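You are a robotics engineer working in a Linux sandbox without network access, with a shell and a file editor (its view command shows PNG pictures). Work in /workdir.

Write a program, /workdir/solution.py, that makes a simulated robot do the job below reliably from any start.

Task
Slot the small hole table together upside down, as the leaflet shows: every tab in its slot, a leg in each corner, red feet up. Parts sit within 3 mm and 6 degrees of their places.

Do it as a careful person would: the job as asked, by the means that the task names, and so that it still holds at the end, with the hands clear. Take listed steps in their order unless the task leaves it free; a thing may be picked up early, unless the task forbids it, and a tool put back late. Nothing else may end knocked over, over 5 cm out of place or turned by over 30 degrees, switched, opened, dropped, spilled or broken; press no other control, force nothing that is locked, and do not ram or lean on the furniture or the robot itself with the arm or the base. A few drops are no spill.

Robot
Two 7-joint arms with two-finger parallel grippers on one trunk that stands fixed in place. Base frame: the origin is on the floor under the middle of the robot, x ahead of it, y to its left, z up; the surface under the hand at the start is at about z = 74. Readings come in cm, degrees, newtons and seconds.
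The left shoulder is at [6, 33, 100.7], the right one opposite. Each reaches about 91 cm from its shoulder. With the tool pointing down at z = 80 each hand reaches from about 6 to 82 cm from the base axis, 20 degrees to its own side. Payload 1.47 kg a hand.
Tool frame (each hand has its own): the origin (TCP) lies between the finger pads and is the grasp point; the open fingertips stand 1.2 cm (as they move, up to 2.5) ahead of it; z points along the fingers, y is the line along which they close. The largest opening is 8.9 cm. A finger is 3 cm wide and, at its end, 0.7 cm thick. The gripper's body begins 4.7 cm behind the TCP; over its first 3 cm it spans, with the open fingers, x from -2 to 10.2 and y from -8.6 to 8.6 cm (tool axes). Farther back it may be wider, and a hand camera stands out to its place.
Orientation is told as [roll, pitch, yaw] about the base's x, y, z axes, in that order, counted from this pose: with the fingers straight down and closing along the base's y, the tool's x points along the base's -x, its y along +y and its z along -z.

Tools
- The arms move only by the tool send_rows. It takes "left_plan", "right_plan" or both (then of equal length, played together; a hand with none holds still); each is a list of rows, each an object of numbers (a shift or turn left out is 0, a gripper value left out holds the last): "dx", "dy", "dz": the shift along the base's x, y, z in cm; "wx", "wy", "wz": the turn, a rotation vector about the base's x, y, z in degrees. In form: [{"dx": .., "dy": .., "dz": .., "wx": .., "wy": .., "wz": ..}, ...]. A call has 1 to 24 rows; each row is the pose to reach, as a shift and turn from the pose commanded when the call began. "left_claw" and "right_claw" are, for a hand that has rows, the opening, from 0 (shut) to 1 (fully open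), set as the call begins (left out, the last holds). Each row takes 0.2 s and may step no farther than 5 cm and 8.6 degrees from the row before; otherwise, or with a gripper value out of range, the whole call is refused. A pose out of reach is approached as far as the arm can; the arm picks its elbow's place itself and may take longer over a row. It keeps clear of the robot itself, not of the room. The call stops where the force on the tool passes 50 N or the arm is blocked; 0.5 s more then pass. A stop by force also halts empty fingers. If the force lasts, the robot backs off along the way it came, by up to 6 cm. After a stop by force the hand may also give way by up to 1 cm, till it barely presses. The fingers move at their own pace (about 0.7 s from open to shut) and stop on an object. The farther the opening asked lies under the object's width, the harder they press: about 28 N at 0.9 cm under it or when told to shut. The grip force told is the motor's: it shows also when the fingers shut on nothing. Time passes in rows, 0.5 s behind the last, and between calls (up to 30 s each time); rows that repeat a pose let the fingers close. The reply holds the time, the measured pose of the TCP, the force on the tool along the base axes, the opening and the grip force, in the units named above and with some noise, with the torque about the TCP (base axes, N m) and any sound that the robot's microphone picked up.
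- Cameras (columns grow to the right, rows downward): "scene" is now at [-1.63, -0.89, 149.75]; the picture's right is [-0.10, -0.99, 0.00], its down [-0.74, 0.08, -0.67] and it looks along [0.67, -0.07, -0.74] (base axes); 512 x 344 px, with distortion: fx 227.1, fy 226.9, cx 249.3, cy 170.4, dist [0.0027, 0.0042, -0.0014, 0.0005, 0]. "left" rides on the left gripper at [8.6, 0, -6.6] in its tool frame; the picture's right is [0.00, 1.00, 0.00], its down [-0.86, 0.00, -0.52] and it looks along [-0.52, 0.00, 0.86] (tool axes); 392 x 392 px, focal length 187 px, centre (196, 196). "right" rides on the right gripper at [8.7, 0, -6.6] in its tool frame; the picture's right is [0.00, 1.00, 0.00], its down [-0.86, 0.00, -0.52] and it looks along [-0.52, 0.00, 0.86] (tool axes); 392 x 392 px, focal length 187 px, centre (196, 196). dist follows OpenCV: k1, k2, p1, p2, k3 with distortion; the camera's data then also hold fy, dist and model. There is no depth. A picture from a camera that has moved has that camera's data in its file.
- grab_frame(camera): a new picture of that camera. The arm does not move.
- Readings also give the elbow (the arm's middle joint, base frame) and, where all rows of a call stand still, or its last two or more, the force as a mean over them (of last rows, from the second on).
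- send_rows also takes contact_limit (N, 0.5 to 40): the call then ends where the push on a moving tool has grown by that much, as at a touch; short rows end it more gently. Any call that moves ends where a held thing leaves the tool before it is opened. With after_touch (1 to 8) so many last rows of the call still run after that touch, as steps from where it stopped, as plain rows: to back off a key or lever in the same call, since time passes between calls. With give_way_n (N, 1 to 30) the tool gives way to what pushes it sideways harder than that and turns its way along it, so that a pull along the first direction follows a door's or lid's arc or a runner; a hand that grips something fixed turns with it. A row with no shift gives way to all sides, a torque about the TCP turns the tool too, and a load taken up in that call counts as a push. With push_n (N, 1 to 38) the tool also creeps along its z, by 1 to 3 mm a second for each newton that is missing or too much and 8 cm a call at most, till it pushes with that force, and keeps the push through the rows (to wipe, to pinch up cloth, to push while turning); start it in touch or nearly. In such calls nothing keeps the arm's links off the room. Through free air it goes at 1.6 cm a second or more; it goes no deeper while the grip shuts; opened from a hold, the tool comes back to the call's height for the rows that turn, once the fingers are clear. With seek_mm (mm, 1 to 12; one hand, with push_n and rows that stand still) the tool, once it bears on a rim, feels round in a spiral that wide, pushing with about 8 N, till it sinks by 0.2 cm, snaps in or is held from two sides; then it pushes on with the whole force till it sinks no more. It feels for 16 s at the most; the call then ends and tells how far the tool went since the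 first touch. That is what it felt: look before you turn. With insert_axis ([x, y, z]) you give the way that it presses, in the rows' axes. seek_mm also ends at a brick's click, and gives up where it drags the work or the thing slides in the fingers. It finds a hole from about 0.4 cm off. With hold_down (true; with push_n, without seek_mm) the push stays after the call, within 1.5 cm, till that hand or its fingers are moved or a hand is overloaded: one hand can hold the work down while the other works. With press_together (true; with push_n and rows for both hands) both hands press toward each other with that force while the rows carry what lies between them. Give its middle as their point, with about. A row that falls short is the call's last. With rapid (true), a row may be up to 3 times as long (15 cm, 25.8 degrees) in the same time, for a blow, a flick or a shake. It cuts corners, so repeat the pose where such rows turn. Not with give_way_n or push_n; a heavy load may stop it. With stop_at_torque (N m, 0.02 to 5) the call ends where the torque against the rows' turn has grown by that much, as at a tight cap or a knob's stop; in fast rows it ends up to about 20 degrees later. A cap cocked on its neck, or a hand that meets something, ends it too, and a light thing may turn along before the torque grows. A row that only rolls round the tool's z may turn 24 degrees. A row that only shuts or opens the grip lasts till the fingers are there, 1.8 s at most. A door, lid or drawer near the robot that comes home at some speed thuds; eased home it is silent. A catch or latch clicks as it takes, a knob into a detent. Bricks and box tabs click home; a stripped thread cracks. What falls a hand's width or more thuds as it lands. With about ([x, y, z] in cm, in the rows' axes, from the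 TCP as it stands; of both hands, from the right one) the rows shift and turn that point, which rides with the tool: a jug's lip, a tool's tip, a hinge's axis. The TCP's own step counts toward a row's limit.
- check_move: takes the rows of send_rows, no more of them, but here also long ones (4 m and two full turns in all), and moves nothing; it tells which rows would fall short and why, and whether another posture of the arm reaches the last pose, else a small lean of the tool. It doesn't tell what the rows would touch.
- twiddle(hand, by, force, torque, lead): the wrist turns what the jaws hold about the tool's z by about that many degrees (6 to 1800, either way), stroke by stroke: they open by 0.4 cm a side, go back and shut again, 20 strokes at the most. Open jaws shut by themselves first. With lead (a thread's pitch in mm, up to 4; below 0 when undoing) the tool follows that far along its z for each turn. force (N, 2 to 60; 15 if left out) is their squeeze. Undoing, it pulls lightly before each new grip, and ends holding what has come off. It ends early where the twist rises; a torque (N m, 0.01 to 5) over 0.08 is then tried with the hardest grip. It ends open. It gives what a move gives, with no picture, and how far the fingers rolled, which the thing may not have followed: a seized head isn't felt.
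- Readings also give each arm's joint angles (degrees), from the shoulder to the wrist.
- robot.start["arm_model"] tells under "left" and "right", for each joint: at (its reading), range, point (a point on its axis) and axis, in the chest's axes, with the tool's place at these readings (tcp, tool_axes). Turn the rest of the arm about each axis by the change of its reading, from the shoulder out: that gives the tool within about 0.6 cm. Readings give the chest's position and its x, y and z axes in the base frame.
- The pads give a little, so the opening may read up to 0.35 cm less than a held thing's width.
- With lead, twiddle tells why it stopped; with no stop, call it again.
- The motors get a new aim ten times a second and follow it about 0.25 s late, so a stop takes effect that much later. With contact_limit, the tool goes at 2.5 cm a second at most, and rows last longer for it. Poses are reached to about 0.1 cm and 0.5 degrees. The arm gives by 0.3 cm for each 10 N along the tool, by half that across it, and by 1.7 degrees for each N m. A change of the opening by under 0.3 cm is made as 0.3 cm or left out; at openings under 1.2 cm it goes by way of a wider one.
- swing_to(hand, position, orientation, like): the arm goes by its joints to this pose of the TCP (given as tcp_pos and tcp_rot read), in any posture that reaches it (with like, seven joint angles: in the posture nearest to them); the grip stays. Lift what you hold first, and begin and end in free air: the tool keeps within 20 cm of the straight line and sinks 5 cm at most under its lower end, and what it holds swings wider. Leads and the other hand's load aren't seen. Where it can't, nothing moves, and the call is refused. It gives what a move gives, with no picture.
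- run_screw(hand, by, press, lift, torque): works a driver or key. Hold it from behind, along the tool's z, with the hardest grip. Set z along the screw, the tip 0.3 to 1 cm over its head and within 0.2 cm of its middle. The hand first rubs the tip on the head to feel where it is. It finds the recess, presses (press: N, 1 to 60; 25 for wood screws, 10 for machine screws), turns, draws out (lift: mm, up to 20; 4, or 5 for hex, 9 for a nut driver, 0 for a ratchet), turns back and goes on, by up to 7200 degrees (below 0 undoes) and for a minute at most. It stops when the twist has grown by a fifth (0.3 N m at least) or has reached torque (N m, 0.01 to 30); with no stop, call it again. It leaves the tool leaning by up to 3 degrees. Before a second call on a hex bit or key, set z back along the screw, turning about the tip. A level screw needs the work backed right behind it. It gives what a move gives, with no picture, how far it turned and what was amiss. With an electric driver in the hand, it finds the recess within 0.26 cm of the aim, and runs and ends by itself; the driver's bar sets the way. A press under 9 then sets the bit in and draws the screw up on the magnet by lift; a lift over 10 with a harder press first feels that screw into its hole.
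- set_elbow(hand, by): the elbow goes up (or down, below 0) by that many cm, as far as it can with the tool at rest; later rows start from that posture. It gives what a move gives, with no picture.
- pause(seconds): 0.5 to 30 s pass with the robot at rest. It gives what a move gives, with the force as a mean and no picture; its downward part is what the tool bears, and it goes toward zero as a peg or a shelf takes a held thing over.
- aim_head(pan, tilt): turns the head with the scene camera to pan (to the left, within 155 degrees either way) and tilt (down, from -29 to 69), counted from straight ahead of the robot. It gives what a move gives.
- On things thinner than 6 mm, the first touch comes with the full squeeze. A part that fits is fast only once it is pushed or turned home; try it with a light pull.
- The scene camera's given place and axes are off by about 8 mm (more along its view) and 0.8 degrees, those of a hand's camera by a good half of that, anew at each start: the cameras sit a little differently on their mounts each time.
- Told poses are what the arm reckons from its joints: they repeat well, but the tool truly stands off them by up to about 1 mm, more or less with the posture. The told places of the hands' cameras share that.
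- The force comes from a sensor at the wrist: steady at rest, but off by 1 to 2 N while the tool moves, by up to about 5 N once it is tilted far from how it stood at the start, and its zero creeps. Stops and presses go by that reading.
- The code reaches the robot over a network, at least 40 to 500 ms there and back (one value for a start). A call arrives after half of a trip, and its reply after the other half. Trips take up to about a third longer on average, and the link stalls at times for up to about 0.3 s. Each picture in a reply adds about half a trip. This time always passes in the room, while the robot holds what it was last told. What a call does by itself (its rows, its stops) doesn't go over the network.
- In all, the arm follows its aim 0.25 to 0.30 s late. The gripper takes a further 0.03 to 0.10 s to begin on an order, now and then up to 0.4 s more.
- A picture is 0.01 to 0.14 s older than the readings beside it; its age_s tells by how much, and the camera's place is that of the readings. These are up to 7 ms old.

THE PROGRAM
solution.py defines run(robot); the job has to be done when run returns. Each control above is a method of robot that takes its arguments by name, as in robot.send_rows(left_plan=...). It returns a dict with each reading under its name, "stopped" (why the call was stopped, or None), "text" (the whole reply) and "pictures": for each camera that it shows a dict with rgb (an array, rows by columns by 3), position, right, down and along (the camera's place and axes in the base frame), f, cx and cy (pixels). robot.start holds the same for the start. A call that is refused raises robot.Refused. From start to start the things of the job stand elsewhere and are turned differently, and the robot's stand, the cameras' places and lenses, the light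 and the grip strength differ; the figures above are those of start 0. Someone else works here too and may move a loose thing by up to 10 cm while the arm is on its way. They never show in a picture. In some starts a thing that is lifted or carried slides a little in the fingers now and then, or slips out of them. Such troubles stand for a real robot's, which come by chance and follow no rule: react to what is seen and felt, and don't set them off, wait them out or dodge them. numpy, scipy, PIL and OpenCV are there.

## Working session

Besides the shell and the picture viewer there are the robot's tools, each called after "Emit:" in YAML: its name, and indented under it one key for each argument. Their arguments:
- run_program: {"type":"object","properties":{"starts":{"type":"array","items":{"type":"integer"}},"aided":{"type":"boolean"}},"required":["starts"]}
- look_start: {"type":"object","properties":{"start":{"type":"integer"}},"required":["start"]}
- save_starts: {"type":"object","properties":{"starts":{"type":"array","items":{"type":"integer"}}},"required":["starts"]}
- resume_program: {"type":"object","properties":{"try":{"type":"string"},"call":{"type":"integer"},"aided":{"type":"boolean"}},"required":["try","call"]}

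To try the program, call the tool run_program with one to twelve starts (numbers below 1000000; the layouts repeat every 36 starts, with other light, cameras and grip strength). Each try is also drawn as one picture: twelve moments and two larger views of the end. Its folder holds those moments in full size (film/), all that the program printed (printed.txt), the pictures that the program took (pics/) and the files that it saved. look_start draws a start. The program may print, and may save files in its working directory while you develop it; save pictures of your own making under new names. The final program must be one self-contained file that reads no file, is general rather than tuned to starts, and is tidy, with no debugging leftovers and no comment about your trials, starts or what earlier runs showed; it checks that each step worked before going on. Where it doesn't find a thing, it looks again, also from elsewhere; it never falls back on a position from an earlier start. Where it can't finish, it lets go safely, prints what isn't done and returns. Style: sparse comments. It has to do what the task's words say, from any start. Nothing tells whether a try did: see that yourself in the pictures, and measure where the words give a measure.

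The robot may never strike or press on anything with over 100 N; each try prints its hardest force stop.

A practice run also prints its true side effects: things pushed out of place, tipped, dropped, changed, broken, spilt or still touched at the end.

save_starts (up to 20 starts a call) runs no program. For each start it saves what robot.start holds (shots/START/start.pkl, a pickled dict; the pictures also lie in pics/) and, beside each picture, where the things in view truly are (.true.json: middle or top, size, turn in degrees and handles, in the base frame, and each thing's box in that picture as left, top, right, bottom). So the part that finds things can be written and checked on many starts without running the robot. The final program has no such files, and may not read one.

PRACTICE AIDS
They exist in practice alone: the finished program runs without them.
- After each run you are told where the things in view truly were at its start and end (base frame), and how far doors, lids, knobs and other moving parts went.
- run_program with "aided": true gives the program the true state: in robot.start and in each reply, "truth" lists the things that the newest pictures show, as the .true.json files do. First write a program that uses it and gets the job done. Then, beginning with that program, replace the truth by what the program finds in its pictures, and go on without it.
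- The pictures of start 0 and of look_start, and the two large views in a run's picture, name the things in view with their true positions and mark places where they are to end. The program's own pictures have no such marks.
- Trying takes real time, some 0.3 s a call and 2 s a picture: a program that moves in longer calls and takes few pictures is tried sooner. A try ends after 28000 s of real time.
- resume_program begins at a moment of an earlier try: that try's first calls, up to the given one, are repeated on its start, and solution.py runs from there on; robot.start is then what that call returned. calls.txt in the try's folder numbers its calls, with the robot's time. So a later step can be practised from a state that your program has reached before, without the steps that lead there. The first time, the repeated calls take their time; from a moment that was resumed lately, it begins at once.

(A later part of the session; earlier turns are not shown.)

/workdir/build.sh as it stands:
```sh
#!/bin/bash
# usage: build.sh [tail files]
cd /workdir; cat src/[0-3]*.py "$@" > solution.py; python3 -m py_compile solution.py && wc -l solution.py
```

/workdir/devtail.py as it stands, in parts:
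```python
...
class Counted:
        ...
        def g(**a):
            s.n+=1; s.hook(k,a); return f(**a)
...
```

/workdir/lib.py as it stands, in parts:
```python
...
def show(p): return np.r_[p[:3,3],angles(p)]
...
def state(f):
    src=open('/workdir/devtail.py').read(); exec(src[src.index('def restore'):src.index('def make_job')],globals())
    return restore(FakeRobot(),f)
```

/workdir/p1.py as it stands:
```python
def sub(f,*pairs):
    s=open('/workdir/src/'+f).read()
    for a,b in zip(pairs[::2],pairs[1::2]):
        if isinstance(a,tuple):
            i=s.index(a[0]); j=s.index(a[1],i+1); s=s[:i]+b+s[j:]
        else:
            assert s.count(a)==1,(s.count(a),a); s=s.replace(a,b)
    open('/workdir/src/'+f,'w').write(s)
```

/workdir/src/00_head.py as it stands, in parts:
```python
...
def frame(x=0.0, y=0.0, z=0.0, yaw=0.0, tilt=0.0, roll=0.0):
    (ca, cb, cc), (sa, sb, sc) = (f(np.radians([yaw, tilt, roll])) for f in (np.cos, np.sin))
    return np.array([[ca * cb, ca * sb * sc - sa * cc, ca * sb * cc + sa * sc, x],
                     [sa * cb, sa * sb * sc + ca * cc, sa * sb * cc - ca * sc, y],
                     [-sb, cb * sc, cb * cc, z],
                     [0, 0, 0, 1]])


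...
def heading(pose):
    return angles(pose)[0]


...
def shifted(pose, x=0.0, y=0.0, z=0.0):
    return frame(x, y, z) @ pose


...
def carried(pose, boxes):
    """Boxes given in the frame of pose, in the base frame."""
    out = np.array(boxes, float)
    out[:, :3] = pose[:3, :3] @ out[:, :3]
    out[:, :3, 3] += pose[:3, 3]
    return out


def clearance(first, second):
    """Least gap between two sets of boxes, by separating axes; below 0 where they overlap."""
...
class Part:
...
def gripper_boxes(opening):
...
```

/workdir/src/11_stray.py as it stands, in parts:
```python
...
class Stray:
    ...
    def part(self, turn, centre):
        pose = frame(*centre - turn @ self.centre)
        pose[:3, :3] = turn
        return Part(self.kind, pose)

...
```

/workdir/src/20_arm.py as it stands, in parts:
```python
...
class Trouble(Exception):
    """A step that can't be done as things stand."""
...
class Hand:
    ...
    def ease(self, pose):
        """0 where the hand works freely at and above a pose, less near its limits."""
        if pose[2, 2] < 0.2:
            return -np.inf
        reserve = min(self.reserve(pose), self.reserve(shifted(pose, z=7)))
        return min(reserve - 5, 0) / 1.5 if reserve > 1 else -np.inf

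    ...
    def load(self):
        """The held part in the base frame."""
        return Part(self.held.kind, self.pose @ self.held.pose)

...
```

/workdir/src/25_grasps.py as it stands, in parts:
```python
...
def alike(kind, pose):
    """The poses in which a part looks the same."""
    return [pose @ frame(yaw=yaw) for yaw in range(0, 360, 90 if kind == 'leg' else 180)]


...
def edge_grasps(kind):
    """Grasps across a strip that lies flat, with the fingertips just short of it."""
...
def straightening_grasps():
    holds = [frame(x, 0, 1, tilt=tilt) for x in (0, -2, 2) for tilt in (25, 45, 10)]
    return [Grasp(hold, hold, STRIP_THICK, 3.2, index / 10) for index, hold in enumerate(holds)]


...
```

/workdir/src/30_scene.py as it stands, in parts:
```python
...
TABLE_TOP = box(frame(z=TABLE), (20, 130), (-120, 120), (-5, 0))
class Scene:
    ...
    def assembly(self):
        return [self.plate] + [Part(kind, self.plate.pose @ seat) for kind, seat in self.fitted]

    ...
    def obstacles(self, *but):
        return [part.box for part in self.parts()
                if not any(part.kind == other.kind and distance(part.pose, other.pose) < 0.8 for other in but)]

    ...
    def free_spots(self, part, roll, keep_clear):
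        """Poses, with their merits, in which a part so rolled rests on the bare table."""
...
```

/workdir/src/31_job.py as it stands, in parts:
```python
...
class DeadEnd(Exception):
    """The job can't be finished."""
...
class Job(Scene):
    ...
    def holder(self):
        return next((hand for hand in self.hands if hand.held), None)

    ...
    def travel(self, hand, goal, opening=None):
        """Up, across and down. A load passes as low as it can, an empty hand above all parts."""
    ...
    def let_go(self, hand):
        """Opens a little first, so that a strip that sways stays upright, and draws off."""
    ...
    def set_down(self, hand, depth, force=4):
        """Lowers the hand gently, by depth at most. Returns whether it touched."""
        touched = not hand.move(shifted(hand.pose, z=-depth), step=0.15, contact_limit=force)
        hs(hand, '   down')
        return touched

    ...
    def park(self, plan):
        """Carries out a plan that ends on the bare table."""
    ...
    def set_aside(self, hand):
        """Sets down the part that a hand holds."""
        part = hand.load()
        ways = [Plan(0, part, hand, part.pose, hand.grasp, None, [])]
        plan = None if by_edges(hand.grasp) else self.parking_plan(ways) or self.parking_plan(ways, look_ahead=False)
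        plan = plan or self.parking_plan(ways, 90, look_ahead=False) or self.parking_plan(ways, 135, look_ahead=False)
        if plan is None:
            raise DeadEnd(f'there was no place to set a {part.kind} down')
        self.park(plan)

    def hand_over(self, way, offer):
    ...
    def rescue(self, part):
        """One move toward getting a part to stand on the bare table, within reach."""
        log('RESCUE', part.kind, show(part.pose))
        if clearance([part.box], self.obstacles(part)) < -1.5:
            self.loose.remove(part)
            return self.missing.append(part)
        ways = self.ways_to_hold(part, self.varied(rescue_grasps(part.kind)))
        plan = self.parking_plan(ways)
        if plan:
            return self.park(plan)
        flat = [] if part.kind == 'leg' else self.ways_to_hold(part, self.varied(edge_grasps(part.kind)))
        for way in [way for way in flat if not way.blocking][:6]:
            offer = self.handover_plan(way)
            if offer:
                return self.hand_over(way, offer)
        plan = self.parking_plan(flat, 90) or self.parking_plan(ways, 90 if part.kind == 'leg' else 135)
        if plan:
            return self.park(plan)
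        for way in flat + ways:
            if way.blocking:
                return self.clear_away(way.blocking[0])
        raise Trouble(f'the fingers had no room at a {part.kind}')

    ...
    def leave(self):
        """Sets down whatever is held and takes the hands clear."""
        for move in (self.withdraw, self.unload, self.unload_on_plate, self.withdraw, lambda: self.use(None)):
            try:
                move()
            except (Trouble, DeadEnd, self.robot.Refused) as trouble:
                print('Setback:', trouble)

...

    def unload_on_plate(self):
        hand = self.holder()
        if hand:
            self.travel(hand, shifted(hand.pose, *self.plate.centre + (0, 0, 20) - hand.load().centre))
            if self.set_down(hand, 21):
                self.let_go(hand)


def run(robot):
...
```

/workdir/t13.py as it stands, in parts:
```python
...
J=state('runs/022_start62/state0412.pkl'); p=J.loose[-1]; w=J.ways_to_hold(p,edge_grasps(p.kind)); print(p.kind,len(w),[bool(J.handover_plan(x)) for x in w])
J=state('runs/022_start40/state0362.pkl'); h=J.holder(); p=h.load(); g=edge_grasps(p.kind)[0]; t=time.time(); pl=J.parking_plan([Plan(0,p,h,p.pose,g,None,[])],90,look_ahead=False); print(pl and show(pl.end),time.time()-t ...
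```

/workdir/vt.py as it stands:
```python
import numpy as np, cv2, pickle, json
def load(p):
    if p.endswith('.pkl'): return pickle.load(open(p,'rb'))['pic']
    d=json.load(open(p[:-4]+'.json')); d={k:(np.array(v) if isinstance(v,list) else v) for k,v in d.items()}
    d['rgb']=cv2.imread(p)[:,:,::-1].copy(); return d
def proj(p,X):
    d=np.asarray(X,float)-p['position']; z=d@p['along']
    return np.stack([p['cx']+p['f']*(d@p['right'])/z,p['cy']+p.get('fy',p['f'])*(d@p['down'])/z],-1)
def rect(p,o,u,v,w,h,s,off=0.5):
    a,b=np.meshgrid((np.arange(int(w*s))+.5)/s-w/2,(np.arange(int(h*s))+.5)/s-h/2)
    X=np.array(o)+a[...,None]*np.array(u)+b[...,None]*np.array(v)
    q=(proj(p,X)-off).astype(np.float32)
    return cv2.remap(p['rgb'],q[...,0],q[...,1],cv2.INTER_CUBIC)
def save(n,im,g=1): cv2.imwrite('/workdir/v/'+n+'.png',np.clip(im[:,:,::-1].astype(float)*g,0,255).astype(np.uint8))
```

```bash
cd /workdir && cat src/10_vision.py src/11_stray.py; cat lib.py
```

```text
# ---------------------------------------------------------------- vision

def directions(picture):
    """Edge directions as complex numbers of twice their normal's angle, from 0 (faint) to 1 in size."""
    slope = cv2.Sobel(picture, -1, 1, 0) + 1j * cv2.Sobel(picture, -1, 0, 1)
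    return (slope ** 2).sum(2) / ((np.abs(slope) ** 2).sum(2) + 70 ** 2)


class View:
    """A picture with its camera. mount holds that camera's offset from its told place."""

    def __init__(self, picture, mount=None, blockers=()):
        self.rgb = np.asarray(picture['rgb'], np.float32)
        self.directions = directions(self.rgb)
        self.told = np.eye(4)
        axes = np.column_stack([picture[key] for key in ('right', 'down', 'along')])
        self.told[:3] = np.c_[Rotation.from_matrix(axes).as_matrix(), picture['position']]
        self.focal = np.array([picture['f'], picture.get('fy', picture['f'])])
        self.centre = np.array([picture['cx'], picture['cy']]) - 0.5
        self.radial = np.asarray(picture.get('dist', (0, 0)))[:2]
        self.mount = np.zeros(6) if mount is None else mount
        self.blockers = list(blockers)

    @property
    def pose(self):
        return self.told @ frame(*self.mount)

    def pixels(self, points):
        """Where points of the camera's frame fall in the picture."""
        flat = points[..., :2] / np.maximum(points[..., 2:], 0.1)
        square = np.minimum((flat ** 2).sum(-1, keepdims=True), 4)
        return flat * (1 + square * (self.radial[0] + square * self.radial[1])) * self.focal + self.centre

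    def project(self, points):
        return self.pixels(apply(inverse(self.pose), points))

    def on_level(self, pixel, z):
        pose = self.pose
        ray = (pixel - self.centre) / self.focal @ pose[:3, :2].T + pose[:3, 2]
        return pose[:3, 3] + ray * (z - pose[2, 3]) / np.minimum(ray[..., 2:], -1e-3)

    def shows(self, points, blockers=()):
        pixels = self.project(points)
        seen = ((pixels > 3) & (pixels < np.array(self.rgb.shape[1::-1]) - 4)).all(1)
        seen[seen] = ~hidden(self.pose[:3, 3], points[seen], self.blockers + list(blockers))
        return seen

    def colours(self, pixels):
        rows = np.clip(pixels, -9, 999).astype(np.float32).reshape(len(pixels), -1, 2)
        found = cv2.remap(self.rgb, rows, None, cv2.INTER_CUBIC, borderMode=cv2.BORDER_REPLICATE)
        return found.reshape(pixels.shape[:-1] + (3,))


class Sight:
    """The edges of a part that one view shows."""

    def __init__(self, view, part, blockers=()):
        edges = EDGES[part.kind]
        self.view = view
        to_camera = inverse(view.pose) @ part.pose
        sight = inverse(to_camera)[:3, 3] - edges[:, :3]
        face, wall = ((sight * edges[:, i:i + 3]).sum(1) > 0 for i in (6, 9))
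        self.edges = edges
        pixels, normals = self.normals(to_camera)
        below = view.pixels(apply(to_camera, edges[:, :3] - edges[:, 6:9] * edges[:, 12:13]))
        width = np.abs(((below - pixels) * normals).sum(1))
        keep = edges[np.arange(len(edges)), 13 + face + 2 * wall] > 0
        # A wall that is only a pixel wide blurs into its edge.
        keep &= ~(wall & (width > 0.3) & (width < 1.5))
        self.edges = edges[keep & view.shows(apply(part.pose, edges[:, :3]), blockers)]

    def normals(self, to_camera):
        pixels = self.view.pixels(apply(to_camera, self.edges[:, :3]))
        along = self.view.pixels(apply(to_camera, self.edges[:, :3] + 0.01 * self.edges[:, 3:6])) - pixels
        along /= np.linalg.norm(along, axis=1, keepdims=True) + 1e-12
        return pixels, along[:, ::-1] * [1, -1]

    def likeness(self, to_camera):
        """For each edge, from -1 to 1, how well the picture shows it right where it is expected."""
        pixels, normals = self.normals(to_camera)
        shown = map_coordinates(self.view.directions, pixels.T[::-1], order=1)
        return (shown * (normals @ [1, -1j]) ** 2).real

    def locate(self, to_camera, reach):
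        """Finds each edge within reach pixels of where it is expected."""
        self.found = np.zeros(len(self.edges), bool)
        self.pixels, self.across = self.normals(to_camera)
        if not len(self.edges):
            return
        steps = np.arange(-reach - 1, reach + 1.01, 0.25)
        grid = (self.pixels[:, None, None] + steps[:, None, None] * self.across[:, None, None]
                + np.array([[-1], [0], [1]]) * (self.across[:, ::-1] * [1, -1])[:, None, None])
        # Blur is even on both sides of an edge only in linear light.
        light = np.maximum(self.view.colours(grid).mean(2), 1) ** 2.2
        profile = light / (2.2 * light.mean((1, 2), keepdims=True) ** (1.2 / 2.2))
        slope, steps = np.linalg.norm(profile[:, 4:] - profile[:, :-4], axis=2), steps[2:-2]
        before, here, after = slope[:, :-2], slope[:, 1:-1], slope[:, 2:]
        merit = here * (here >= before) * (here > after) * np.exp(-(steps[1:-1] / reach) ** 2)
        best = np.arange(len(merit)), merit.argmax(1)
        bend = np.minimum(before[best] - 2 * here[best] + after[best], -1e-6)
        offset = steps[1:-1][best[1]] + 0.125 * (before[best] - after[best]) / bend
        self.found = merit[best] > 8
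        self.pixels = self.pixels + offset[:, None] * self.across

    def misses(self, to_camera):
        expected = self.view.pixels(apply(to_camera, self.edges[self.found, :3]))
        return ((self.pixels[self.found] - expected) * self.across[self.found]).sum(1)


def fit(sights, transforms, spread, reaches=(4, 3, 2, 1.5), located=False):
    """Finds the small offsets x, about spread in size, at which the part-to-camera transforms(x)
    lay the sights on their pictures. Returns x, and the share and count of edges that agree."""
    spread = np.asarray(spread, float)
    x = np.zeros(len(spread))

    def misses(offsets):
        return np.concatenate([s.misses(t) for s, t in zip(sights, transforms(offsets * spread))])

    for reach in reaches:
        if not located:
            for sight, transform in zip(sights, transforms(x * spread)):
                sight.locate(transform, reach)
        miss = misses(x)
        slopes = np.column_stack([(misses(x + d) - miss) / 0.01 for d in 0.01 * np.eye(len(x))])
        change = np.zeros(len(x))
        for _ in range(6):
            weight = 4 / (1 + ((miss + slopes @ change) / (0.2 * reach)) ** 2)
            weighted = slopes.T * weight
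            change = -np.linalg.solve(weighted @ slopes + np.eye(len(x)), weighted @ miss + x)
        x += change
    for sight, transform in zip(sights, transforms(x * spread)):
        sight.count = int((np.abs(sight.misses(transform)) < 0.6).sum())
    count = sum(sight.count for sight in sights)
    return x * spread, count / max(1, sum(len(sight.edges) for sight in sights)), count


def refine(part, views, blockers=(), spread=(1, 1, 0.03, 8, 0, 0), reaches=(4, 3, 2, 1.5), fitted=(), starts=()):
    """Fits a part to views; spread tells how free it is along and about its own axes. fitted lists
    the parts that ride on it, as kind and pose, and starts further offsets to begin from."""
    places = [frame()] + [place for _, place in fitted]
    group = [part] + [Part(kind, part.pose @ place) for kind, place in fitted]
    boxes = [member.box for member in group]
    sights = [Sight(view, member, list(blockers) + boxes[:i] + boxes[i + 1:])
              for view in views for i, member in enumerate(group)]
    best = None
    for start in (frame(), *starts):
        to_cameras = [inverse(view.pose) @ part.pose @ start for view in views]
        x, support, count = fit(sights, lambda x: [to_camera @ frame(*x) @ place for to_camera in to_cameras
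                                                   for place in places], spread, reaches)
        if best is None or count > 1.1 * best.count:
            best = Part(part.kind, part.pose @ start @ frame(*x))
            best.support, best.count, best.sights = support, count, sights
            best.counts = [sight.count for sight in sights]
    return best


def refit(part, views, blockers, spread):
    """Fits a part from several starts, since neighbouring edges are easily taken for each other."""
    starts = [frame(y=0.35), frame(y=-0.35)]
    if part.kind == 'leg':
        starts += [frame(0.35), frame(-0.35)]
    elif spread[5]:
        starts += [frame(z=-STRIP_BODY, roll=roll) @ frame(z=STRIP_BODY) for roll in (8, -8)]
    return refine(part, views, blockers, spread, starts=starts)


class Area:
    """A level patch of the table, in square cells."""

    def __init__(self, xs, ys, cell=0.2):
        self.cell = cell
        self.points = np.stack(np.meshgrid(np.arange(*xs, cell), np.arange(*ys, cell)), -1)

    @classmethod
    def around(cls, pose, radius, cell=0.2):
        x, y = pose[:2, 3]
        return cls((x - radius, x + radius), (y - radius, y + radius), cell)

    def picture(self, view, z, blockers=()):
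        """The view as seen from straight above at height z, and which cells it shows."""
        points = np.dstack([self.points, np.full(self.points.shape[:2], z)])
        coarse = points[::3, ::3]
        seen = view.shows(coarse.reshape(-1, 3), blockers).reshape(coarse.shape[:2]).astype(np.uint8)
        seen = cv2.resize(seen, points.shape[1::-1], interpolation=cv2.INTER_NEAREST)
        return view.colours(view.project(points)), cv2.erode(seen, np.ones((5, 5))) > 0

    def directions(self, views, z, blockers=()):
        total, count = 0, 0
        for view in views:
            picture, seen = self.picture(view, z, blockers)
            total = total + seen * directions(picture)
            count = count + seen
        return total / np.maximum(count, 1)

    def search(self, views, z, outline, yaws, count, apart, blockers=()):
        """The poses at height z at which a flat outline lies best on the views' edges."""
        size = self.points.shape[:2]
        pad = int(np.abs(outline[:, :2]).max() * 1.5 / self.cell)
        shape = [fft.next_fast_len(n + pad) for n in size]
        spectrum = fft.fft2(self.directions(views, z, blockers).astype(np.complex64), shape)
        best, best_yaw = np.full(size, -1.0), np.zeros(size)
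        for yaw in yaws:
            spin = np.exp(1j * np.radians(yaw))
            at = -(outline[:, :2] @ [1, 1j]) * spin / self.cell
            stamp = np.zeros(shape, np.complex64)
            np.add.at(stamp, (np.rint(at.imag).astype(int), np.rint(at.real).astype(int)),
                      -np.conj((outline[:, 2:] @ [1, 1j]) * spin) ** 2 / len(outline))
            score = fft.ifft2(spectrum * fft.fft2(stamp)).real[:size[0], :size[1]]
            best_yaw[score > best] = yaw
            best = np.maximum(best, score)
        found = []
        for _ in range(count):
            cell = np.unravel_index(best.argmax(), size)
            pose = frame(*self.points[cell], z, best_yaw[cell])
            found.append((pose, best[cell]))
            local = np.abs((self.points - pose[:2, 3]) @ pose[:2, :2])
            best[(local < apart).all(2)] = -1
        return found

    def bare_table(self, views, blockers):
        """For each cell, how far it lies from anything that is neither table nor among the blockers."""
        votes = np.zeros(self.points.shape[:2])
        for view in views:
            picture, seen = self.picture(view, TABLE, [grown(b, 0.6) for b in blockers])
            # Seen at a slant, a table's side would pass for its top.
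            seen &= np.linalg.norm(self.points - view.pose[:2, 3], axis=2) < 0.75 * (view.pose[2, 3] - TABLE)
            shade = np.log(cv2.GaussianBlur(picture, (0, 0), 0.7).clip(0) + 8)
            tint = shade - shade[..., 1:2] * (1, 0, 1)
            warm = seen & (tint[..., 0] - tint[..., 2] > 0.3)
            if warm.sum() > 100:
                wood = (np.abs(tint - np.median(tint[warm], 0)) < (0.12, 0.7, 0.2)).all(2)
                votes += seen * np.where(wood, 1.1, -1)
        bare = votes > 0
        for b in blockers:
            gap = (np.abs((self.points - b[:2, 3]) @ b[:2, :3]) - b[3, :3]).max(2)
            bare |= (gap < 1.5) | (gap < 4) & (votes == 0)
        return cv2.distanceTransform(np.pad(bare, 1).astype(np.uint8), cv2.DIST_L2, 5)[1:-1, 1:-1] * self.cell

    def value(self, cells, points):
        index = (np.atleast_2d(points)[:, :2] - self.points[0, 0]) / self.cell
        return map_coordinates(cells, index.T[::-1], order=1)


def top_outline(kind, face=frame()):
    """The outline of the part's face that lies level on top when the part has the pose face."""
    edges = EDGES[kind]
    points, along = apply(face, edges[:, :3]), edges[:, 3:6] @ face[:3, :3].T
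    keep = (np.abs(points[:, 2]) < 0.01) & (np.abs(along[:, 2]) < 0.01)
    return np.c_[points[keep, :2], along[keep, :2]]


def find_plate(views, area, blockers=(), spread=(1, 1, 0.03, 8, 0, 0), fitted=(), yaws=range(0, 180, 2)):
    """The plate, with the parts fitted in it, or None."""
    guesses = [pose for pose, _ in area.search(views, PLATE_TOP, top_outline('plate'), yaws, 4, 2, blockers)]
    tops = [top_outline(kind, shifted(place, z=-STRIP_BODY)) for kind, place in fitted if kind != 'leg']
    if len(tops) > 2:
        found = area.search(views, PLATE_TOP + STRIP_BODY, np.vstack(tops), yaws, 4, 2, blockers)
        guesses += [shifted(pose, z=-STRIP_BODY) for pose, _ in found]
    fits = [Part('plate', pose) for pose in guesses]
    for _ in range(2):
        fits = [refine(plate, views, blockers, spread, fitted=fitted) for plate in fits]
    best = max(fits, key=lambda plate: plate.count)
    return best if best.support > 0.6 and best.count > 60 else None


def calibrate(plates):
    """From one hand's separate fits of the resting plate: its camera's mount, and the plate."""
    sights = [plate.sights[0] for plate in plates]
    start = frame(*plates[0].pose[:2, 3], PLATE_TOP, heading(plates[0].pose))
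    starts = [start @ frame(yaw=180 * round((heading(plate.pose) - heading(start)) / 180)) for plate in plates]

    def transforms(x):
        return [inverse(sight.view.told @ frame(*x[:6])) @ shifted(pose, *x[6:9] + sag) @ frame(yaw=x[9])
                for sight, pose, sag in zip(sights, starts, x[10:].reshape(-1, 3))]

    spread = [1, 1, 1, 1, 1, 1, 3, 3, 0.1, 3] + [0.03] * 3 * len(sights)
    x, support, _ = fit(sights, transforms, spread, (100, 10, 3, 1.5, 1.5), located=True)
    return x[:6], Part('plate', shifted(start, *x[6:9]) @ frame(yaw=x[9])), support


def is_red(view):
    red, green, blue = cv2.split(cv2.GaussianBlur(view.rgb, (0, 0), 0.8))
    return (red - np.maximum(green, blue)) > 0.28 * (red + green + blue + 30)


def red_spots(view):
    """The middles and areas, in pixels, of the picture's red patches."""
    _, _, stats, middles = cv2.connectedComponentsWithStats(is_red(view).astype(np.uint8))
    return zip(middles[1:], stats[1:, cv2.CC_STAT_AREA])


def find_standing_legs(views, blockers=(), base=TABLE):
    top, legs = base + LEG_BODY + FOOT, []
    for view in views:
        eye = view.pose
        for middle, area in red_spots(view):
            spot = view.on_level(middle, top - FOOT / 4)
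            ray = spot - eye[:3, 3]
            depth = ray @ eye[:3, 2]
            expected = np.pi * (FOOT_RADIUS * view.focal[0]) ** 2 * -ray[2] / depth ** 3
            if not 0.6 < area / expected < 2 or any(np.linalg.norm(leg.pose[:2, 3] - spot[:2]) < 2.5 for leg in legs):
                continue
            fits = [refine(Part('leg', frame(*spot[:2], top, yaw)), views, blockers, (0.5, 0.5, 0.01, 10, 0, 0))
                    for yaw in range(0, 90, 15)]
            best = max(fits, key=lambda leg: leg.count)
            if best.support > 0.45 and best.count > 40:
                legs.append(best)
    return legs


def tell_strip(line_pose, views, kinds, blockers):
    """Which strip lies along that line, and where on it, going by holes, notches and ends."""
    best = None
    for kind in kinds:
        sights = [Sight(view, Part(kind, line_pose), blockers) for view in views]
        for sight in sights:
            sight.edges = sight.edges[np.abs(sight.edges[:, 3]) < 0.9]
        starts = [inverse(sight.view.pose) @ line_pose for sight in sights]
        for x in np.arange(-4, 4.01, 0.15):
            scores = np.concatenate([s.likeness(start @ frame(x)) for s, start in zip(sights, starts)])
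            score = scores.sum() / (len(scores) + 20)
            if best is None or score > best.likeness:
                best = Part(kind, line_pose @ frame(x))
                best.likeness = score
    return best


def find_upright_strips(views, area, top, kinds, count, blockers=()):
    """Strips that stand on edge with their top at that height."""
    found = area.search(views, top, top_outline('short apron'), np.arange(0, 180, 1.5), count, (14, 1.5), blockers)
    lines = [Part('short apron', pose) for pose, score in found if score > 0.4]
    strips = []
    for strip in lines:
        others = [other.box for other in lines if other is not strip] + list(blockers)
        strip = refine(strip, views, others, (0.01, 0.2, 0.005, 2, 0, 0), (2, 1.5))
        strip = tell_strip(strip.pose, views, kinds, others)
        seen = refine(strip, views, others, (0.2, 0.2, 0.005, 2, 0, 0), (2, 1.5))
        if strip.likeness > 0.25 and sum(count > 40 for count in seen.counts) > 1:
            strips.append(seen)
    return strips


def clues(view, known, on_table):
    """What a view shows beyond the known parts, in four layers: two for the directions of edges,
    one for grey where table should be (below 0 for wood), and one for red."""
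    size = view.rgb.shape[1::-1]
    grid = np.stack(np.meshgrid(*(np.arange(1, n, 2) - 0.5 for n in size)), -1)
    ground = view.on_level(grid.reshape(-1, 2), TABLE + 0.05)
    boxes = [part.box for part in known]

    def enlarged(mask, margin):
        mask = cv2.resize(mask.reshape(grid.shape[:2]).astype(np.uint8), size)
        return cv2.erode(mask, np.ones((margin, margin)))

    free = enlarged(~hidden(view.pose[:3, 3], ground, view.blockers), 7)
    open_ground = enlarged(~hidden(view.pose[:3, 3], ground, boxes), 3)
    table = enlarged(on_table(ground), 3) * free
    shade = np.log(cv2.GaussianBlur(view.rgb, (0, 0), 0.8) + 15)
    warmth = shade[..., 0] - shade[..., 2]
    wood = np.percentile(warmth[table * open_ground > 0], 60) if (table * open_ground).any() else 0.5
    red = is_red(view)
    grey = np.clip((wood - 0.25 - warmth) / 0.1, -1, 1) * ~red
    edges = table * cv2.dilate((grey >= 0).astype(np.uint8), np.ones((5, 5)))
    for part in known:
        lines = EDGES[part.kind][view.shows(apply(part.pose, EDGES[part.kind][:, :3]), boxes)]
        ends = [view.project(apply(part.pose, lines[:, :3] + side * lines[:, 3:6])) for side in (-0.3, 0.3)]
        cv2.polylines(edges, np.rint(np.stack(ends, 1)).astype(np.int32), False, 0, 3)
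    edges = edges * directions(200 * shade)
    layers = edges.real, edges.imag, np.where(grey > 0, open_ground * table, free) * grey, red * open_ground
    return np.dstack(layers).astype(np.float32)


def surface(kind):
    """Points on a part's grey body and on its red foot."""
    if kind == 'leg':
        body = list(itertools.product((-1.4, 1.4), (-1.4, 1.4), np.arange(-10.4, -1, 1.1)))
        return np.array(body), np.c_[circle(0, 0, 1.2, count=8)[:, :2], np.full(8, -0.2)]
    end, _, _, radius, holes, *_ = STRIPS[kind]
    body = [(x, 0, z) for x in np.linspace(0.4 - end, end - 0.4, int(1.4 * end)) for z in (-0.4, -2.25, -4.1)
            if z != -2.25 or np.abs(np.subtract(holes, x)).min() > radius + 0.3]
    return np.array(body), np.zeros((0, 3))


class Stray:
    """Looks for a part that may lie anyhow: random guesses at its pose climb toward the clues."""

    def __init__(self, kind, views, known, on_table):
        self.kind, self.views = kind, views
        self.boxes = [part.box for part in known]
        self.clues = [clues(view, known, on_table) for view in views]
        self.rng = np.random.default_rng(0)
        shape = Part(kind, frame()).box
        self.centre, self.half = shape[:3, 3], shape[3, :3]

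    def guesses(self, near, radius, count):
        rng = self.rng
        roll = rng.choice([0, 90, -90], count) + rng.uniform(-60, 60, count) * (rng.random(count) < 0.4)
        tilt = rng.uniform(-45, 45, count) * (rng.random(count) < 0.35) * (self.kind != 'leg')
        turns = Rotation.from_euler('ZYX', np.c_[rng.uniform(0, 360, count), tilt, roll], degrees=True).as_matrix()
        heights = TABLE + rng.choice([0.3, 0.3, 0.3, 1.5, 3, 5.2], count) + np.abs(turns[:, 2]) @ self.half
        return turns, np.c_[near[:2] + rng.uniform(-radius, radius, (count, 2)), heights]

    def scores(self, turns, centres, layers, step):
        edges = EDGES[self.kind]
        edges = edges[(edges[:, 7] < 0.5) | (self.kind == 'leg')][::step]
        body, foot = surface(self.kind)
        points = (np.vstack([edges[:, :3], body, foot]) - self.centre).T.astype(np.float32)
        first, second = len(edges), len(edges) + len(body)
        total = 0
        for view, layer in zip(self.views, layers):
            turn = (view.pose[:3, :3].T @ turns).astype(np.float32)
            x, y, z = (turn @ points + apply(inverse(view.pose), centres)[..., None].astype(np.float32)).swapaxes(0, 1)
            x, y = x / z, y / z
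            (fx, fy), (cx, cy) = view.focal.tolist(), view.centre.tolist()
            shown = cv2.remap(layer, x * fx + cx, y * fy + cy, cv2.INTER_LINEAR)
            dx, dy, dz = (turn @ edges[:, 3:6].T.astype(np.float32)).swapaxes(0, 1)
            dx, dy = dx - x[:, :first] * dz, dy - y[:, :first] * dz
            fitting = (shown[:, :first, 0] * (dy * dy - dx * dx) - shown[:, :first, 1] * 2 * dx * dy)
            total += (fitting / (dx * dx + dy * dy + 0.05)).mean(1)
            total += shown[:, first:second, 2].mean(1) * 0.5 + shown[:, second:, 3].sum(1) * 0.04
        return total / len(self.views)

    def part(self, turn, centre):
        pose = frame(*centre - turn @ self.centre)
        pose[:3, :3] = turn
        return Part(self.kind, pose)

    def climb(self, turns, centres, layers, step, size):
        rng, half = self.rng, self.half
        score = self.scores(turns, centres, layers, step)
        swing = 35 / np.hypot(np.roll(half, 1), np.roll(half, 2))
        for _ in range(100):
            scale = size * rng.choice([0.3, 1, 2]) * (rng.random((len(turns), 6)) < 0.6)
            change = rng.normal(0, 1, scale.shape) * scale * np.r_[0.3 + half / 15, swing]
            flip = np.diag([1, -1, -1]) if rng.random() < 0.1 else np.eye(3)
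            turned = turns @ flip @ Rotation.from_rotvec(change[:, 3:], degrees=True).as_matrix()
            moved = centres + (turns @ change[:, :3, None])[..., 0]
            moved[:, 2] = np.maximum(moved[:, 2], TABLE - 0.2 + np.abs(turned[:, 2]) @ half)
            new = self.scores(turned, moved, layers, step)
            better = new > score
            turns[better], centres[better], score[better] = turned[better], moved[better], new[better]
        return score

    def candidates(self, near, radius):
        turns, centres = self.guesses(near, radius, 150000)
        for blur, count, step in ((5, 800, 4), (2.5, 250, 2), (1.2, 60, 1)):
            layers = [cv2.GaussianBlur(clue, (0, 0), blur) * np.float32([1 + blur / 2] * 2 + [1, 1]) for clue in self.clues]
            score = np.concatenate([self.scores(turns[i:i + 3000], centres[i:i + 3000], layers, step)
                                    for i in range(0, len(turns), 3000)])
            best = self.distinct(turns, centres, score, count, 0.3 + blur / 4)
            if not best:
                return []
            turns, centres = turns[best], centres[best]
            score = self.climb(turns, centres, layers, step, blur / 5)
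        return [self.part(turns[i], centres[i]) for i in self.distinct(turns, centres, score, 8, 0.6)]

    def distinct(self, turns, centres, score, count, overlap):
        """The best guesses that differ from each other and don't lie inside known parts."""
        order = np.argsort(-score)[:4 * count + 60]
        keys = np.rint(np.c_[centres[order] / 1.5, 3 * turns[order, :, 2]])
        order = order[np.sort(np.unique(keys, axis=0, return_index=True)[1])][:2 * count + 30]
        return [i for i in order if clearance([self.part(turns[i], centres[i]).box], self.boxes) > -overlap][:count]

    def settle(self, part):
        """Fits the part closely: square to the table if it looks so, else at any slant."""
        free = refit(part, self.views, self.boxes, (0.3, 0.3, 0.3, 3, 3, 4))
        free = refine(free, self.views, self.boxes, (0.2, 0.2, 0.2, 2, 2, 3), (2, 1.5))
        up = free.pose[2, :3]
        axis = np.round(up)
        if up @ axis < np.cos(np.radians(10)) or np.abs(axis).sum() != 1:
            return free
        level = frame()
        level[:3, :3] = Rotation.from_rotvec(np.cross(axis, up)).as_matrix()
        level = free.pose @ frame(*self.centre) @ level @ frame(*-self.centre)
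        level = refit(Part(part.kind, level), self.views, self.boxes, (0.3, 0.3, 0.3, *3 * np.abs(axis[::-1])))
        return level if level.support > free.support - 0.04 else free

    def find(self, near, hints=(), radius=14):
        """The likely parts, each with a merit; hints are parts at poses worth a look."""
        found = [self.settle(part) for part in list(hints) + self.candidates(near, radius)]
        layers = [cv2.GaussianBlur(clue, (0, 0), 1.2) * np.float32([1.6, 1.6, 1, 1]) for clue in self.clues]
        for part in found:
            part.score = self.scores(part.pose[None, :3, :3], part.centre[None], layers, 1)[0]
            part.merit = part.score * part.support ** 2
        self.found = found  # dev
        return [part for part in found if part.support > 0.5 and part.count > 70 and part.merit > 0.1]
import glob,json,pickle,time,os,sys
for f in sorted(glob.glob('/workdir/src/[0-3]*.py')): exec(compile(open(f).read(),f,'exec'))
np.set_printoptions(precision=2,suppress=True,linewidth=200)
from vt import load,save
CAM=frame(-8.6,0,6.6)@np.array([[0,.856,.517,0],[1,0,0,0],[0,.517,-.856,0],[0,0,0,1]])
def handview(f,mount=None,opening=8.9):
    v=View(load(f),mount)
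    if 'scene' not in f: v.blockers=list(carried(v.told@inverse(CAM),gripper_boxes(opening)))[1:]
    return v
def draw(view,parts,blockers=(),k=2,gain=1.3):
    im=cv2.resize(np.clip(view.rgb*gain,0,255).astype(np.uint8),None,fx=k,fy=k,interpolation=cv2.INTER_CUBIC)
    for p in parts:
        s=Sight(view,p,[b for b in blockers if not np.allclose(b,p.box)]); t=inverse(view.pose)@p.pose; s.locate(t,1.5)
        px=view.pixels(apply(t,s.edges[:,:3])); ok=s.found.copy(); ok[s.found]=np.abs(s.misses(t))<.6
        for q,o in zip(px,ok): cv2.circle(im,tuple(int(round(((c+.5)*k-.5)*4)) for c in q),3,(0,255,0) if o else (255,0,255),-1,cv2.LINE_AA,2)
    return im
def show(p): return np.r_[p[:3,3],angles(p)]
def unslim(d):
    v=View.__new__(View); v.__dict__.update(d); v.rgb=v.rgb.astype(np.float32); v.directions=directions(v.rgb); return v
def pk(f): return pickle.load(open(f,'rb'))
def log(*a): print(*a)
def keep(*a): pass
def slim(v): return None
class FakeRobot:
    def __init__(s,n=0): s.start=pk(f'/workdir/shots/{n}/start.pkl')
def layout(n):
    th={}
    for c in ['scene','left','right']:
        for t in json.load(open(f'/workdir/shots/{n}/pics/000_{c}.true.json'))['things']: th[(t['name'],tuple(t['centre']))]=t
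    J=Job(FakeRobot(n))
    for (nm,c),t in th.items():
        if 'hole plate' in nm: J.plate=Part('plate',frame(c[0],c[1],74.6,t['yaw']))
        elif 'tube leg' in nm: J.loose.append(Part('leg',frame(c[0],c[1],85,t['yaw'])))
        elif nm in STRIPS: J.loose.append(Part(nm,frame(c[0],c[1],79.4,t['yaw']))); J.slots.append(J.loose[-1])
    rx=J.slots[0].pose[0,3]; yc=min(p.pose[1,3] for p in J.slots if p.kind=='long apron')-17.4
    J.area=Area.around(J.plate.pose,50,.5); P=J.area.points
    J.room=np.clip(np.minimum(np.minimum(P[...,0]-(rx-25),rx+18-P[...,0]),np.minimum(P[...,1]-(yc-45),yc+36-P[...,1])),0,99)
    J.furniture=[TABLE_TOP]+J.rack_boxes()
    return J
def stash(*a): pass
def checkpoint(*a): pass

def state(f):
    src=open('/workdir/devtail.py').read(); exec(src[src.index('def restore'):src.index('def make_job')],globals())
    return restore(FakeRobot(),f)
```

```bash
cd /workdir && ls runs | tail -12 && cat > t14.py <<'E'
from lib import *
J=state('runs/022_start40/state0362.pkl'); h=J.holder(); p=h.load(); g=edge_grasps(p.kind)[0]
print(p.kind, show(p.pose), h.side, show(g.hold))
for roll in (90,):
    print([ (end@g.hold)[2,2] for end in alike(p.kind,frame(roll=roll))])
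    sp=J.free_spots(p,roll,()); print(len(sp))
    for m,pose in sp[:3]:
        print(round(m,1),show(pose))
        for end in alike(p.kind,pose):
            hp=end@g.hold
            print('   ',show(hp),h.ease(hp),clearance(carried(hp,gripper_boxes(g.opening)),[TABLE_TOP]))
E
python3 t14.py; cat e4.py
```

```text
021_start14
021_start2
021_start23
021_start24
021_start30
021_start7
022_start15
022_start40
022_start41
022_start62
023_start40
024_start40
long rib [  47.24   -0.12   98.72 -179.58   39.8   -90.32] right [ 0.   -2.45 -2.25  0.   -0.   90.  ]
[np.float64(-1.0), np.float64(1.0)]
164
5.8 [76.12  9.93 74.2  90.   -0.   90.  ]
    [ 73.87   9.93  71.75  90.    -0.   180.  ] -inf -4.300000000000011
    [ 73.87   9.93  76.65 -90.    -0.     0.  ] -inf 0.700000000000017
5.8 [ 71.12   9.93  74.2  -90.    -0.    90.  ]
    [ 73.37   9.93  71.75 -90.    -0.   180.  ] -inf -4.300000000000011
    [73.37  9.93 76.65 90.   -0.    0.  ] -inf 0.700000000000017
5.6 [78.12  9.93 74.2  90.   -0.   90.  ]
    [ 75.87   9.93  71.75  90.    -0.   180.  ] -inf -4.300000000000011
    [ 75.87   9.93  76.65 -90.    -0.     0.  ] -inf 0.700000000000017

import random
def run(robot):
    job=make_job(robot); job.unfold(); job.survey()
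    rng=random.Random(int(job.plate.pose[0,3]*1000))
    pre=rng.choice([0,2,2,4,4,6,8])
    order=[k for k in STEPS for _ in STEPS[k]]
    try:
        for k in order[:pre]: job.advance(k)
        kinds=[order[pre]]+([order[pre+1]] if pre<8 else ['leg'])+['leg','leg']
        for k in kinds:
            parts=[p for p in job.loose if p.kind==k and not hasattr(p,'score')]
            pairs=[q for q in job.pairing([job.ways_to_hold(p) for p in parts],job.open_seats(k),job.plate.pose)[1] if q[1] and not q[1].blocking]
            if not pairs: continue
            seat,plan=rng.choice(pairs); h=plan.hand
            job.take(plan)
            mv=h.move
            def move(*goals,**o):
                poses=h.way(h.pose,goals[0],2.5)
                if np.hypot(*(goals[0]-h.pose)[:2,3])>3:
                    j=rng.randrange(1,len(poses)); h.aim=h.pose; h.play(poses[:j]); part=h.load(); h.held=None
                    h.play(poses[j:j+2]+poses[j:j+2][-1:],part.thickness+1.5); raise Lost(part,'x')
                return mv(*goals,**o)
            h.move=move
            try: job.travel(h,shifted(plan.end,z=RIMS[k][0]+1.6)@inverse(h.held.pose))
            except Lost as e: part=e.part
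            del h.move
            log('DROP',k,show(part.pose))
            h.move(shifted(h.pose,z=10),opening=8.9)
            job.search(k,part.pose[:3,3])
    except Trouble as e: log('GAVE UP',e)
```

```bash
cd /workdir && cat >> lib.py <<'E'
def topmap(J,marks=(),k=7):
    im=np.clip(J.room*20,0,160).astype(np.uint8); im=cv2.resize(im,None,fx=k*J.area.cell,fy=k*J.area.cell,interpolation=cv2.INTER_NEAREST); im=np.dstack([im]*3)
    o=J.area.points[0,0]
    def poly(b,c):
        pts=np.array([b[:3,3]+b[:3,:3]@(np.array(s)*b[3,:3]) for s in itertools.product((-1,1),repeat=3)])[:,:2]
        cv2.polylines(im,[cv2.convexHull(np.rint((pts-o)*k).astype(np.int32))],True,c,1)
    for b in J.furniture[1:]: poly(b,(255,255,0))
    for b in J.obstacles(): poly(b,(0,255,0))
    for b in marks: poly(b,(255,0,0))
    return np.ascontiguousarray(im.transpose(1,0,2)[::-1,::-1])
E
cat > t14.py <<'E'
from lib import *
J=state('runs/022_start40/state0362.pkl'); h=J.holder(); p=h.load(); g=edge_grasps(p.kind)[0]
sp=J.free_spots(p,90,())
im=topmap(J,[Part(p.kind,q).box for m,q in sp])
from PIL import Image; Image.fromarray(im).save('v/map.png')
print(show(J.plate.pose))
E
python3 t14.py
```

```text
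[54.98  9.04 74.6  82.7  -0.    0.  ]
```

View /workdir/v/map.png

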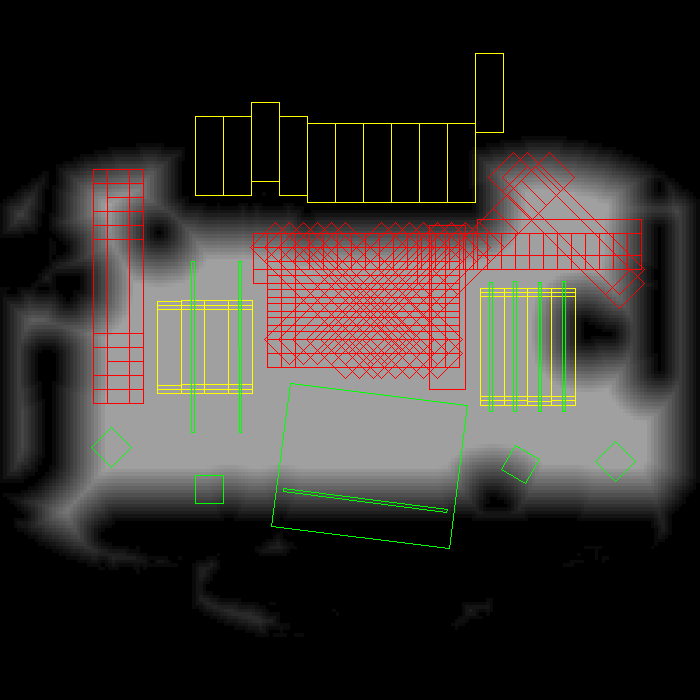

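```bash
cd /workdir && cat > t14.py <<'E'
from lib import *
J=state('runs/022_start41/state0933.pkl'); print(show(J.plate.pose))
for p in J.assembly()[7:9]:
  print(p.kind,show(p.pose))
  for hand in J.hands:
    for pose in alike(p.kind,p.pose):
      for x,z,t in ((0,1,10),(0,1,20),(-1,1,20),(-1,1.3,30),(-2,1,35)):
        hp=pose@frame(x,0,z,tilt=t)
        e=hand.ease(hp)
        if e>-np.inf: print('  ',hand.side,round(heading(pose)),x,z,t,round(e,1),[round(clearance(carried(hp,gripper_boxes(3.2)),[b]),1) for b in J.obstacles(p)],round(clearance(carried(hp,gripper_boxes(3.2)),J.furniture),1))
E
python3 t14.py
```

```text
[58.13  4.48 74.6  79.46 -0.    0.  ]
short apron [ 60.33  16.29  79.1  169.46  -0.     0.  ]
   left 169 0 1 10 0.0 [np.float64(3.0), np.float64(3.4), np.float64(2.9), np.float64(1.5), np.float64(12.4), np.float64(7.2), np.float64(7.5), np.float64(16.9), np.float64(1.6), np.float64(12.8), np.float64(0.2), np.float64(12.8)] 3.6
   left 169 0 1 20 0.0 [np.float64(2.9), np.float64(3.4), np.float64(2.6), np.float64(1.5), np.float64(12.4), np.float64(6.9), np.float64(7.1), np.float64(16.9), np.float64(0.5), np.float64(12.8), np.float64(1.3), np.float64(12.8)] 3.0
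   left 169 -1 1 20 0.0 [np.float64(2.9), np.float64(4.3), np.float64(1.6), np.float64(1.5), np.float64(12.4), np.float64(7.8), np.float64(6.1), np.float64(16.9), np.float64(0.5), np.float64(12.8), np.float64(1.0), np.float64(12.8)] 3.0
   left 169 -1 1.3 30 0.0 [np.float64(3.1), np.float64(4.2), np.float64(1.4), np.float64(1.5), np.float64(12.4), np.float64(7.4), np.float64(5.9), np.float64(16.9), np.float64(-0.5), np.float64(12.8), np.float64(1.8), np.float64(12.8)] 5.3
   left 169 -2 1 35 0.0 [np.float64(2.8), np.float64(4.6), np.float64(0.3), np.float64(1.5), np.float64(12.4), np.float64(7.6), np.float64(4.8), np.float64(16.9), np.float64(-1.5), np.float64(12.8), np.float64(0.7), np.float64(12.8)] 2.9
   right 169 0 1 20 -1.2 [np.float64(2.9), np.float64(3.4), np.float64(2.6), np.float64(1.5), np.float64(12.4), np.float64(6.9), np.float64(7.1), np.float64(16.9), np.float64(0.5), np.float64(12.8), np.float64(1.3), np.float64(12.8)] 3.0
   right 169 -1 1 20 -1.5 [np.float64(2.9), np.float64(4.3), np.float64(1.6), np.float64(1.5), np.float64(12.4), np.float64(7.8), np.float64(6.1), np.float64(16.9), np.float64(0.5), np.float64(12.8), np.float64(1.0), np.float64(12.8)] 3.0
   right 169 -1 1.3 30 -0.1 [np.float64(3.1), np.float64(4.2), np.float64(1.4), np.float64(1.5), np.float64(12.4), np.float64(7.4), np.float64(5.9), np.float64(16.9), np.float64(-0.5), np.float64(12.8), np.float64(1.8), np.float64(12.8)] 5.3
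   right 169 -2 1 35 0.0 [np.float64(2.8), np.float64(4.6), np.float64(0.3), np.float64(1.5), np.float64(12.4), np.float64(7.6), np.float64(4.8), np.float64(16.9), np.float64(-1.5), np.float64(12.8), np.float64(0.7), np.float64(12.8)] 2.9
short apron [ 55.94  -7.34  79.1  169.46  -0.     0.  ]
   left 169 0 1 10 0.0 [np.float64(3.0), np.float64(3.4), np.float64(2.9), np.float64(12.8), np.float64(1.5), np.float64(7.9), np.float64(7.8), np.float64(17.3), np.float64(13.3), np.float64(1.6), np.float64(13.3), np.float64(0.2)] 2.2
   left 169 0 1 20 0.0 [np.float64(2.9), np.float64(3.4), np.float64(2.6), np.float64(12.8), np.float64(1.5), np.float64(7.6), np.float64(9.3), np.float64(17.3), np.float64(13.3), np.float64(0.5), np.float64(13.3), np.float64(1.3)] 2.0
   left 169 -1 1 20 0.0 [np.float64(2.9), np.float64(4.3), np.float64(1.6), np.float64(12.8), np.float64(1.5), np.float64(8.5), np.float64(6.1), np.float64(17.3), np.float64(13.3), np.float64(0.5), np.float64(13.3), np.float64(1.0)] 1.9
   left 169 -1 1.3 30 0.0 [np.float64(3.1), np.float64(4.2), np.float64(1.4), np.float64(12.8), np.float64(1.5), np.float64(8.1), np.float64(5.9), np.float64(17.3), np.float64(13.3), np.float64(-0.5), np.float64(13.3), np.float64(1.8)] 1.9
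   left 169 -2 1 35 0.0 [np.float64(2.8), np.float64(4.6), np.float64(0.3), np.float64(12.8), np.float64(1.5), np.float64(8.3), np.float64(4.8), np.float64(17.3), np.float64(13.3), np.float64(-1.5), np.float64(13.3), np.float64(0.7)] 2.8
   right 169 0 1 10 0.0 [np.float64(3.0), np.float64(3.4), np.float64(2.9), np.float64(12.8), np.float64(1.5), np.float64(7.9), np.float64(7.8), np.float64(17.3), np.float64(13.3), np.float64(1.6), np.float64(13.3), np.float64(0.2)] 2.2
   right 169 0 1 20 0.0 [np.float64(2.9), np.float64(3.4), np.float64(2.6), np.float64(12.8), np.float64(1.5), np.float64(7.6), np.float64(9.3), np.float64(17.3), np.float64(13.3), np.float64(0.5), np.float64(13.3), np.float64(1.3)] 2.0
   right 169 -1 1 20 0.0 [np.float64(2.9), np.float64(4.3), np.float64(1.6), np.float64(12.8), np.float64(1.5), np.float64(8.5), np.float64(6.1), np.float64(17.3), np.float64(13.3), np.float64(0.5), np.float64(13.3), np.float64(1.0)] 1.9
   right 169 -1 1.3 30 0.0 [np.float64(3.1), np.float64(4.2), np.float64(1.4), np.float64(12.8), np.float64(1.5), np.float64(8.1), np.float64(5.9), np.float64(17.3), np.float64(13.3), np.float64(-0.5), np.float64(13.3), np.float64(1.8)] 1.9
   right 169 -2 1 35 0.0 [np.float64(2.8), np.float64(4.6), np.float64(0.3), np.float64(12.8), np.float64(1.5), np.float64(8.3), np.float64(4.8), np.float64(17.3), np.float64(13.3), np.float64(-1.5), np.float64(13.3), np.float64(0.7)] 2.8
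```

```bash
cd /workdir && python3 - <<'E'
from p1 import sub
sub('src/25_grasps.py', "for x in (0, -2, 2) for tilt in (25, 45, 10)]", "for x in (0, -2, 2) for tilt in (25, 15, 45)]")
sub('src/31_job.py',
"""        if plan is None:
            raise DeadEnd(f'there was no place to set a {part.kind} down')
        self.park(plan)
""","""        if plan:
            return self.park(plan)
        self.travel(hand, shifted(hand.pose, *self.plate.centre + (0, 0, 20) - part.centre))
        if not self.set_down(hand, 21):
            raise Trouble(f'the {part.kind} touched nothing')
        self.missing.append(self.let_go(hand))
""",
'''"""Sets down the part that a hand holds."""''','''"""Sets down the part that a hand holds: on the table, or for want of room on the plate."""''',
"self.unload, self.unload_on_plate, self.withdraw","self.unload, self.withdraw",
"""
    def unload_on_plate(self):
        hand = self.holder()
        if hand:
            self.travel(hand, shifted(hand.pose, *self.plate.centre + (0, 0, 20) - hand.load().centre))
            if self.set_down(hand, 21):
                self.let_go(hand)
""","")
E
./build.sh devtail.py; cat lg.sh
```

```text
1875 solution.py
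#!/bin/bash
# brief log: drops the routine lines
grep -v -E "^      |^   (grip|miss|down|plate |gripped|SAG)" "$1/log.txt" | sed -E 's/  +/ /g; s/\[ /[/g; s/ \]/]/g; s/\. / /g; s/F \[[^]]*\]//' | cut -c1-${2:-150}
Traceback (most recent call last):
  File "<stdin>", line 2, in <module>
  File "/workdir/p1.py", line 2, in sub
    s=open('/workdir/src/'+f).read()
      ~~~~^^^^^^^^^^^^^^^^^^^
FileNotFoundError: [Errno 2] No such file or directory: '/workdir/src/src/25_grasps.py'
```

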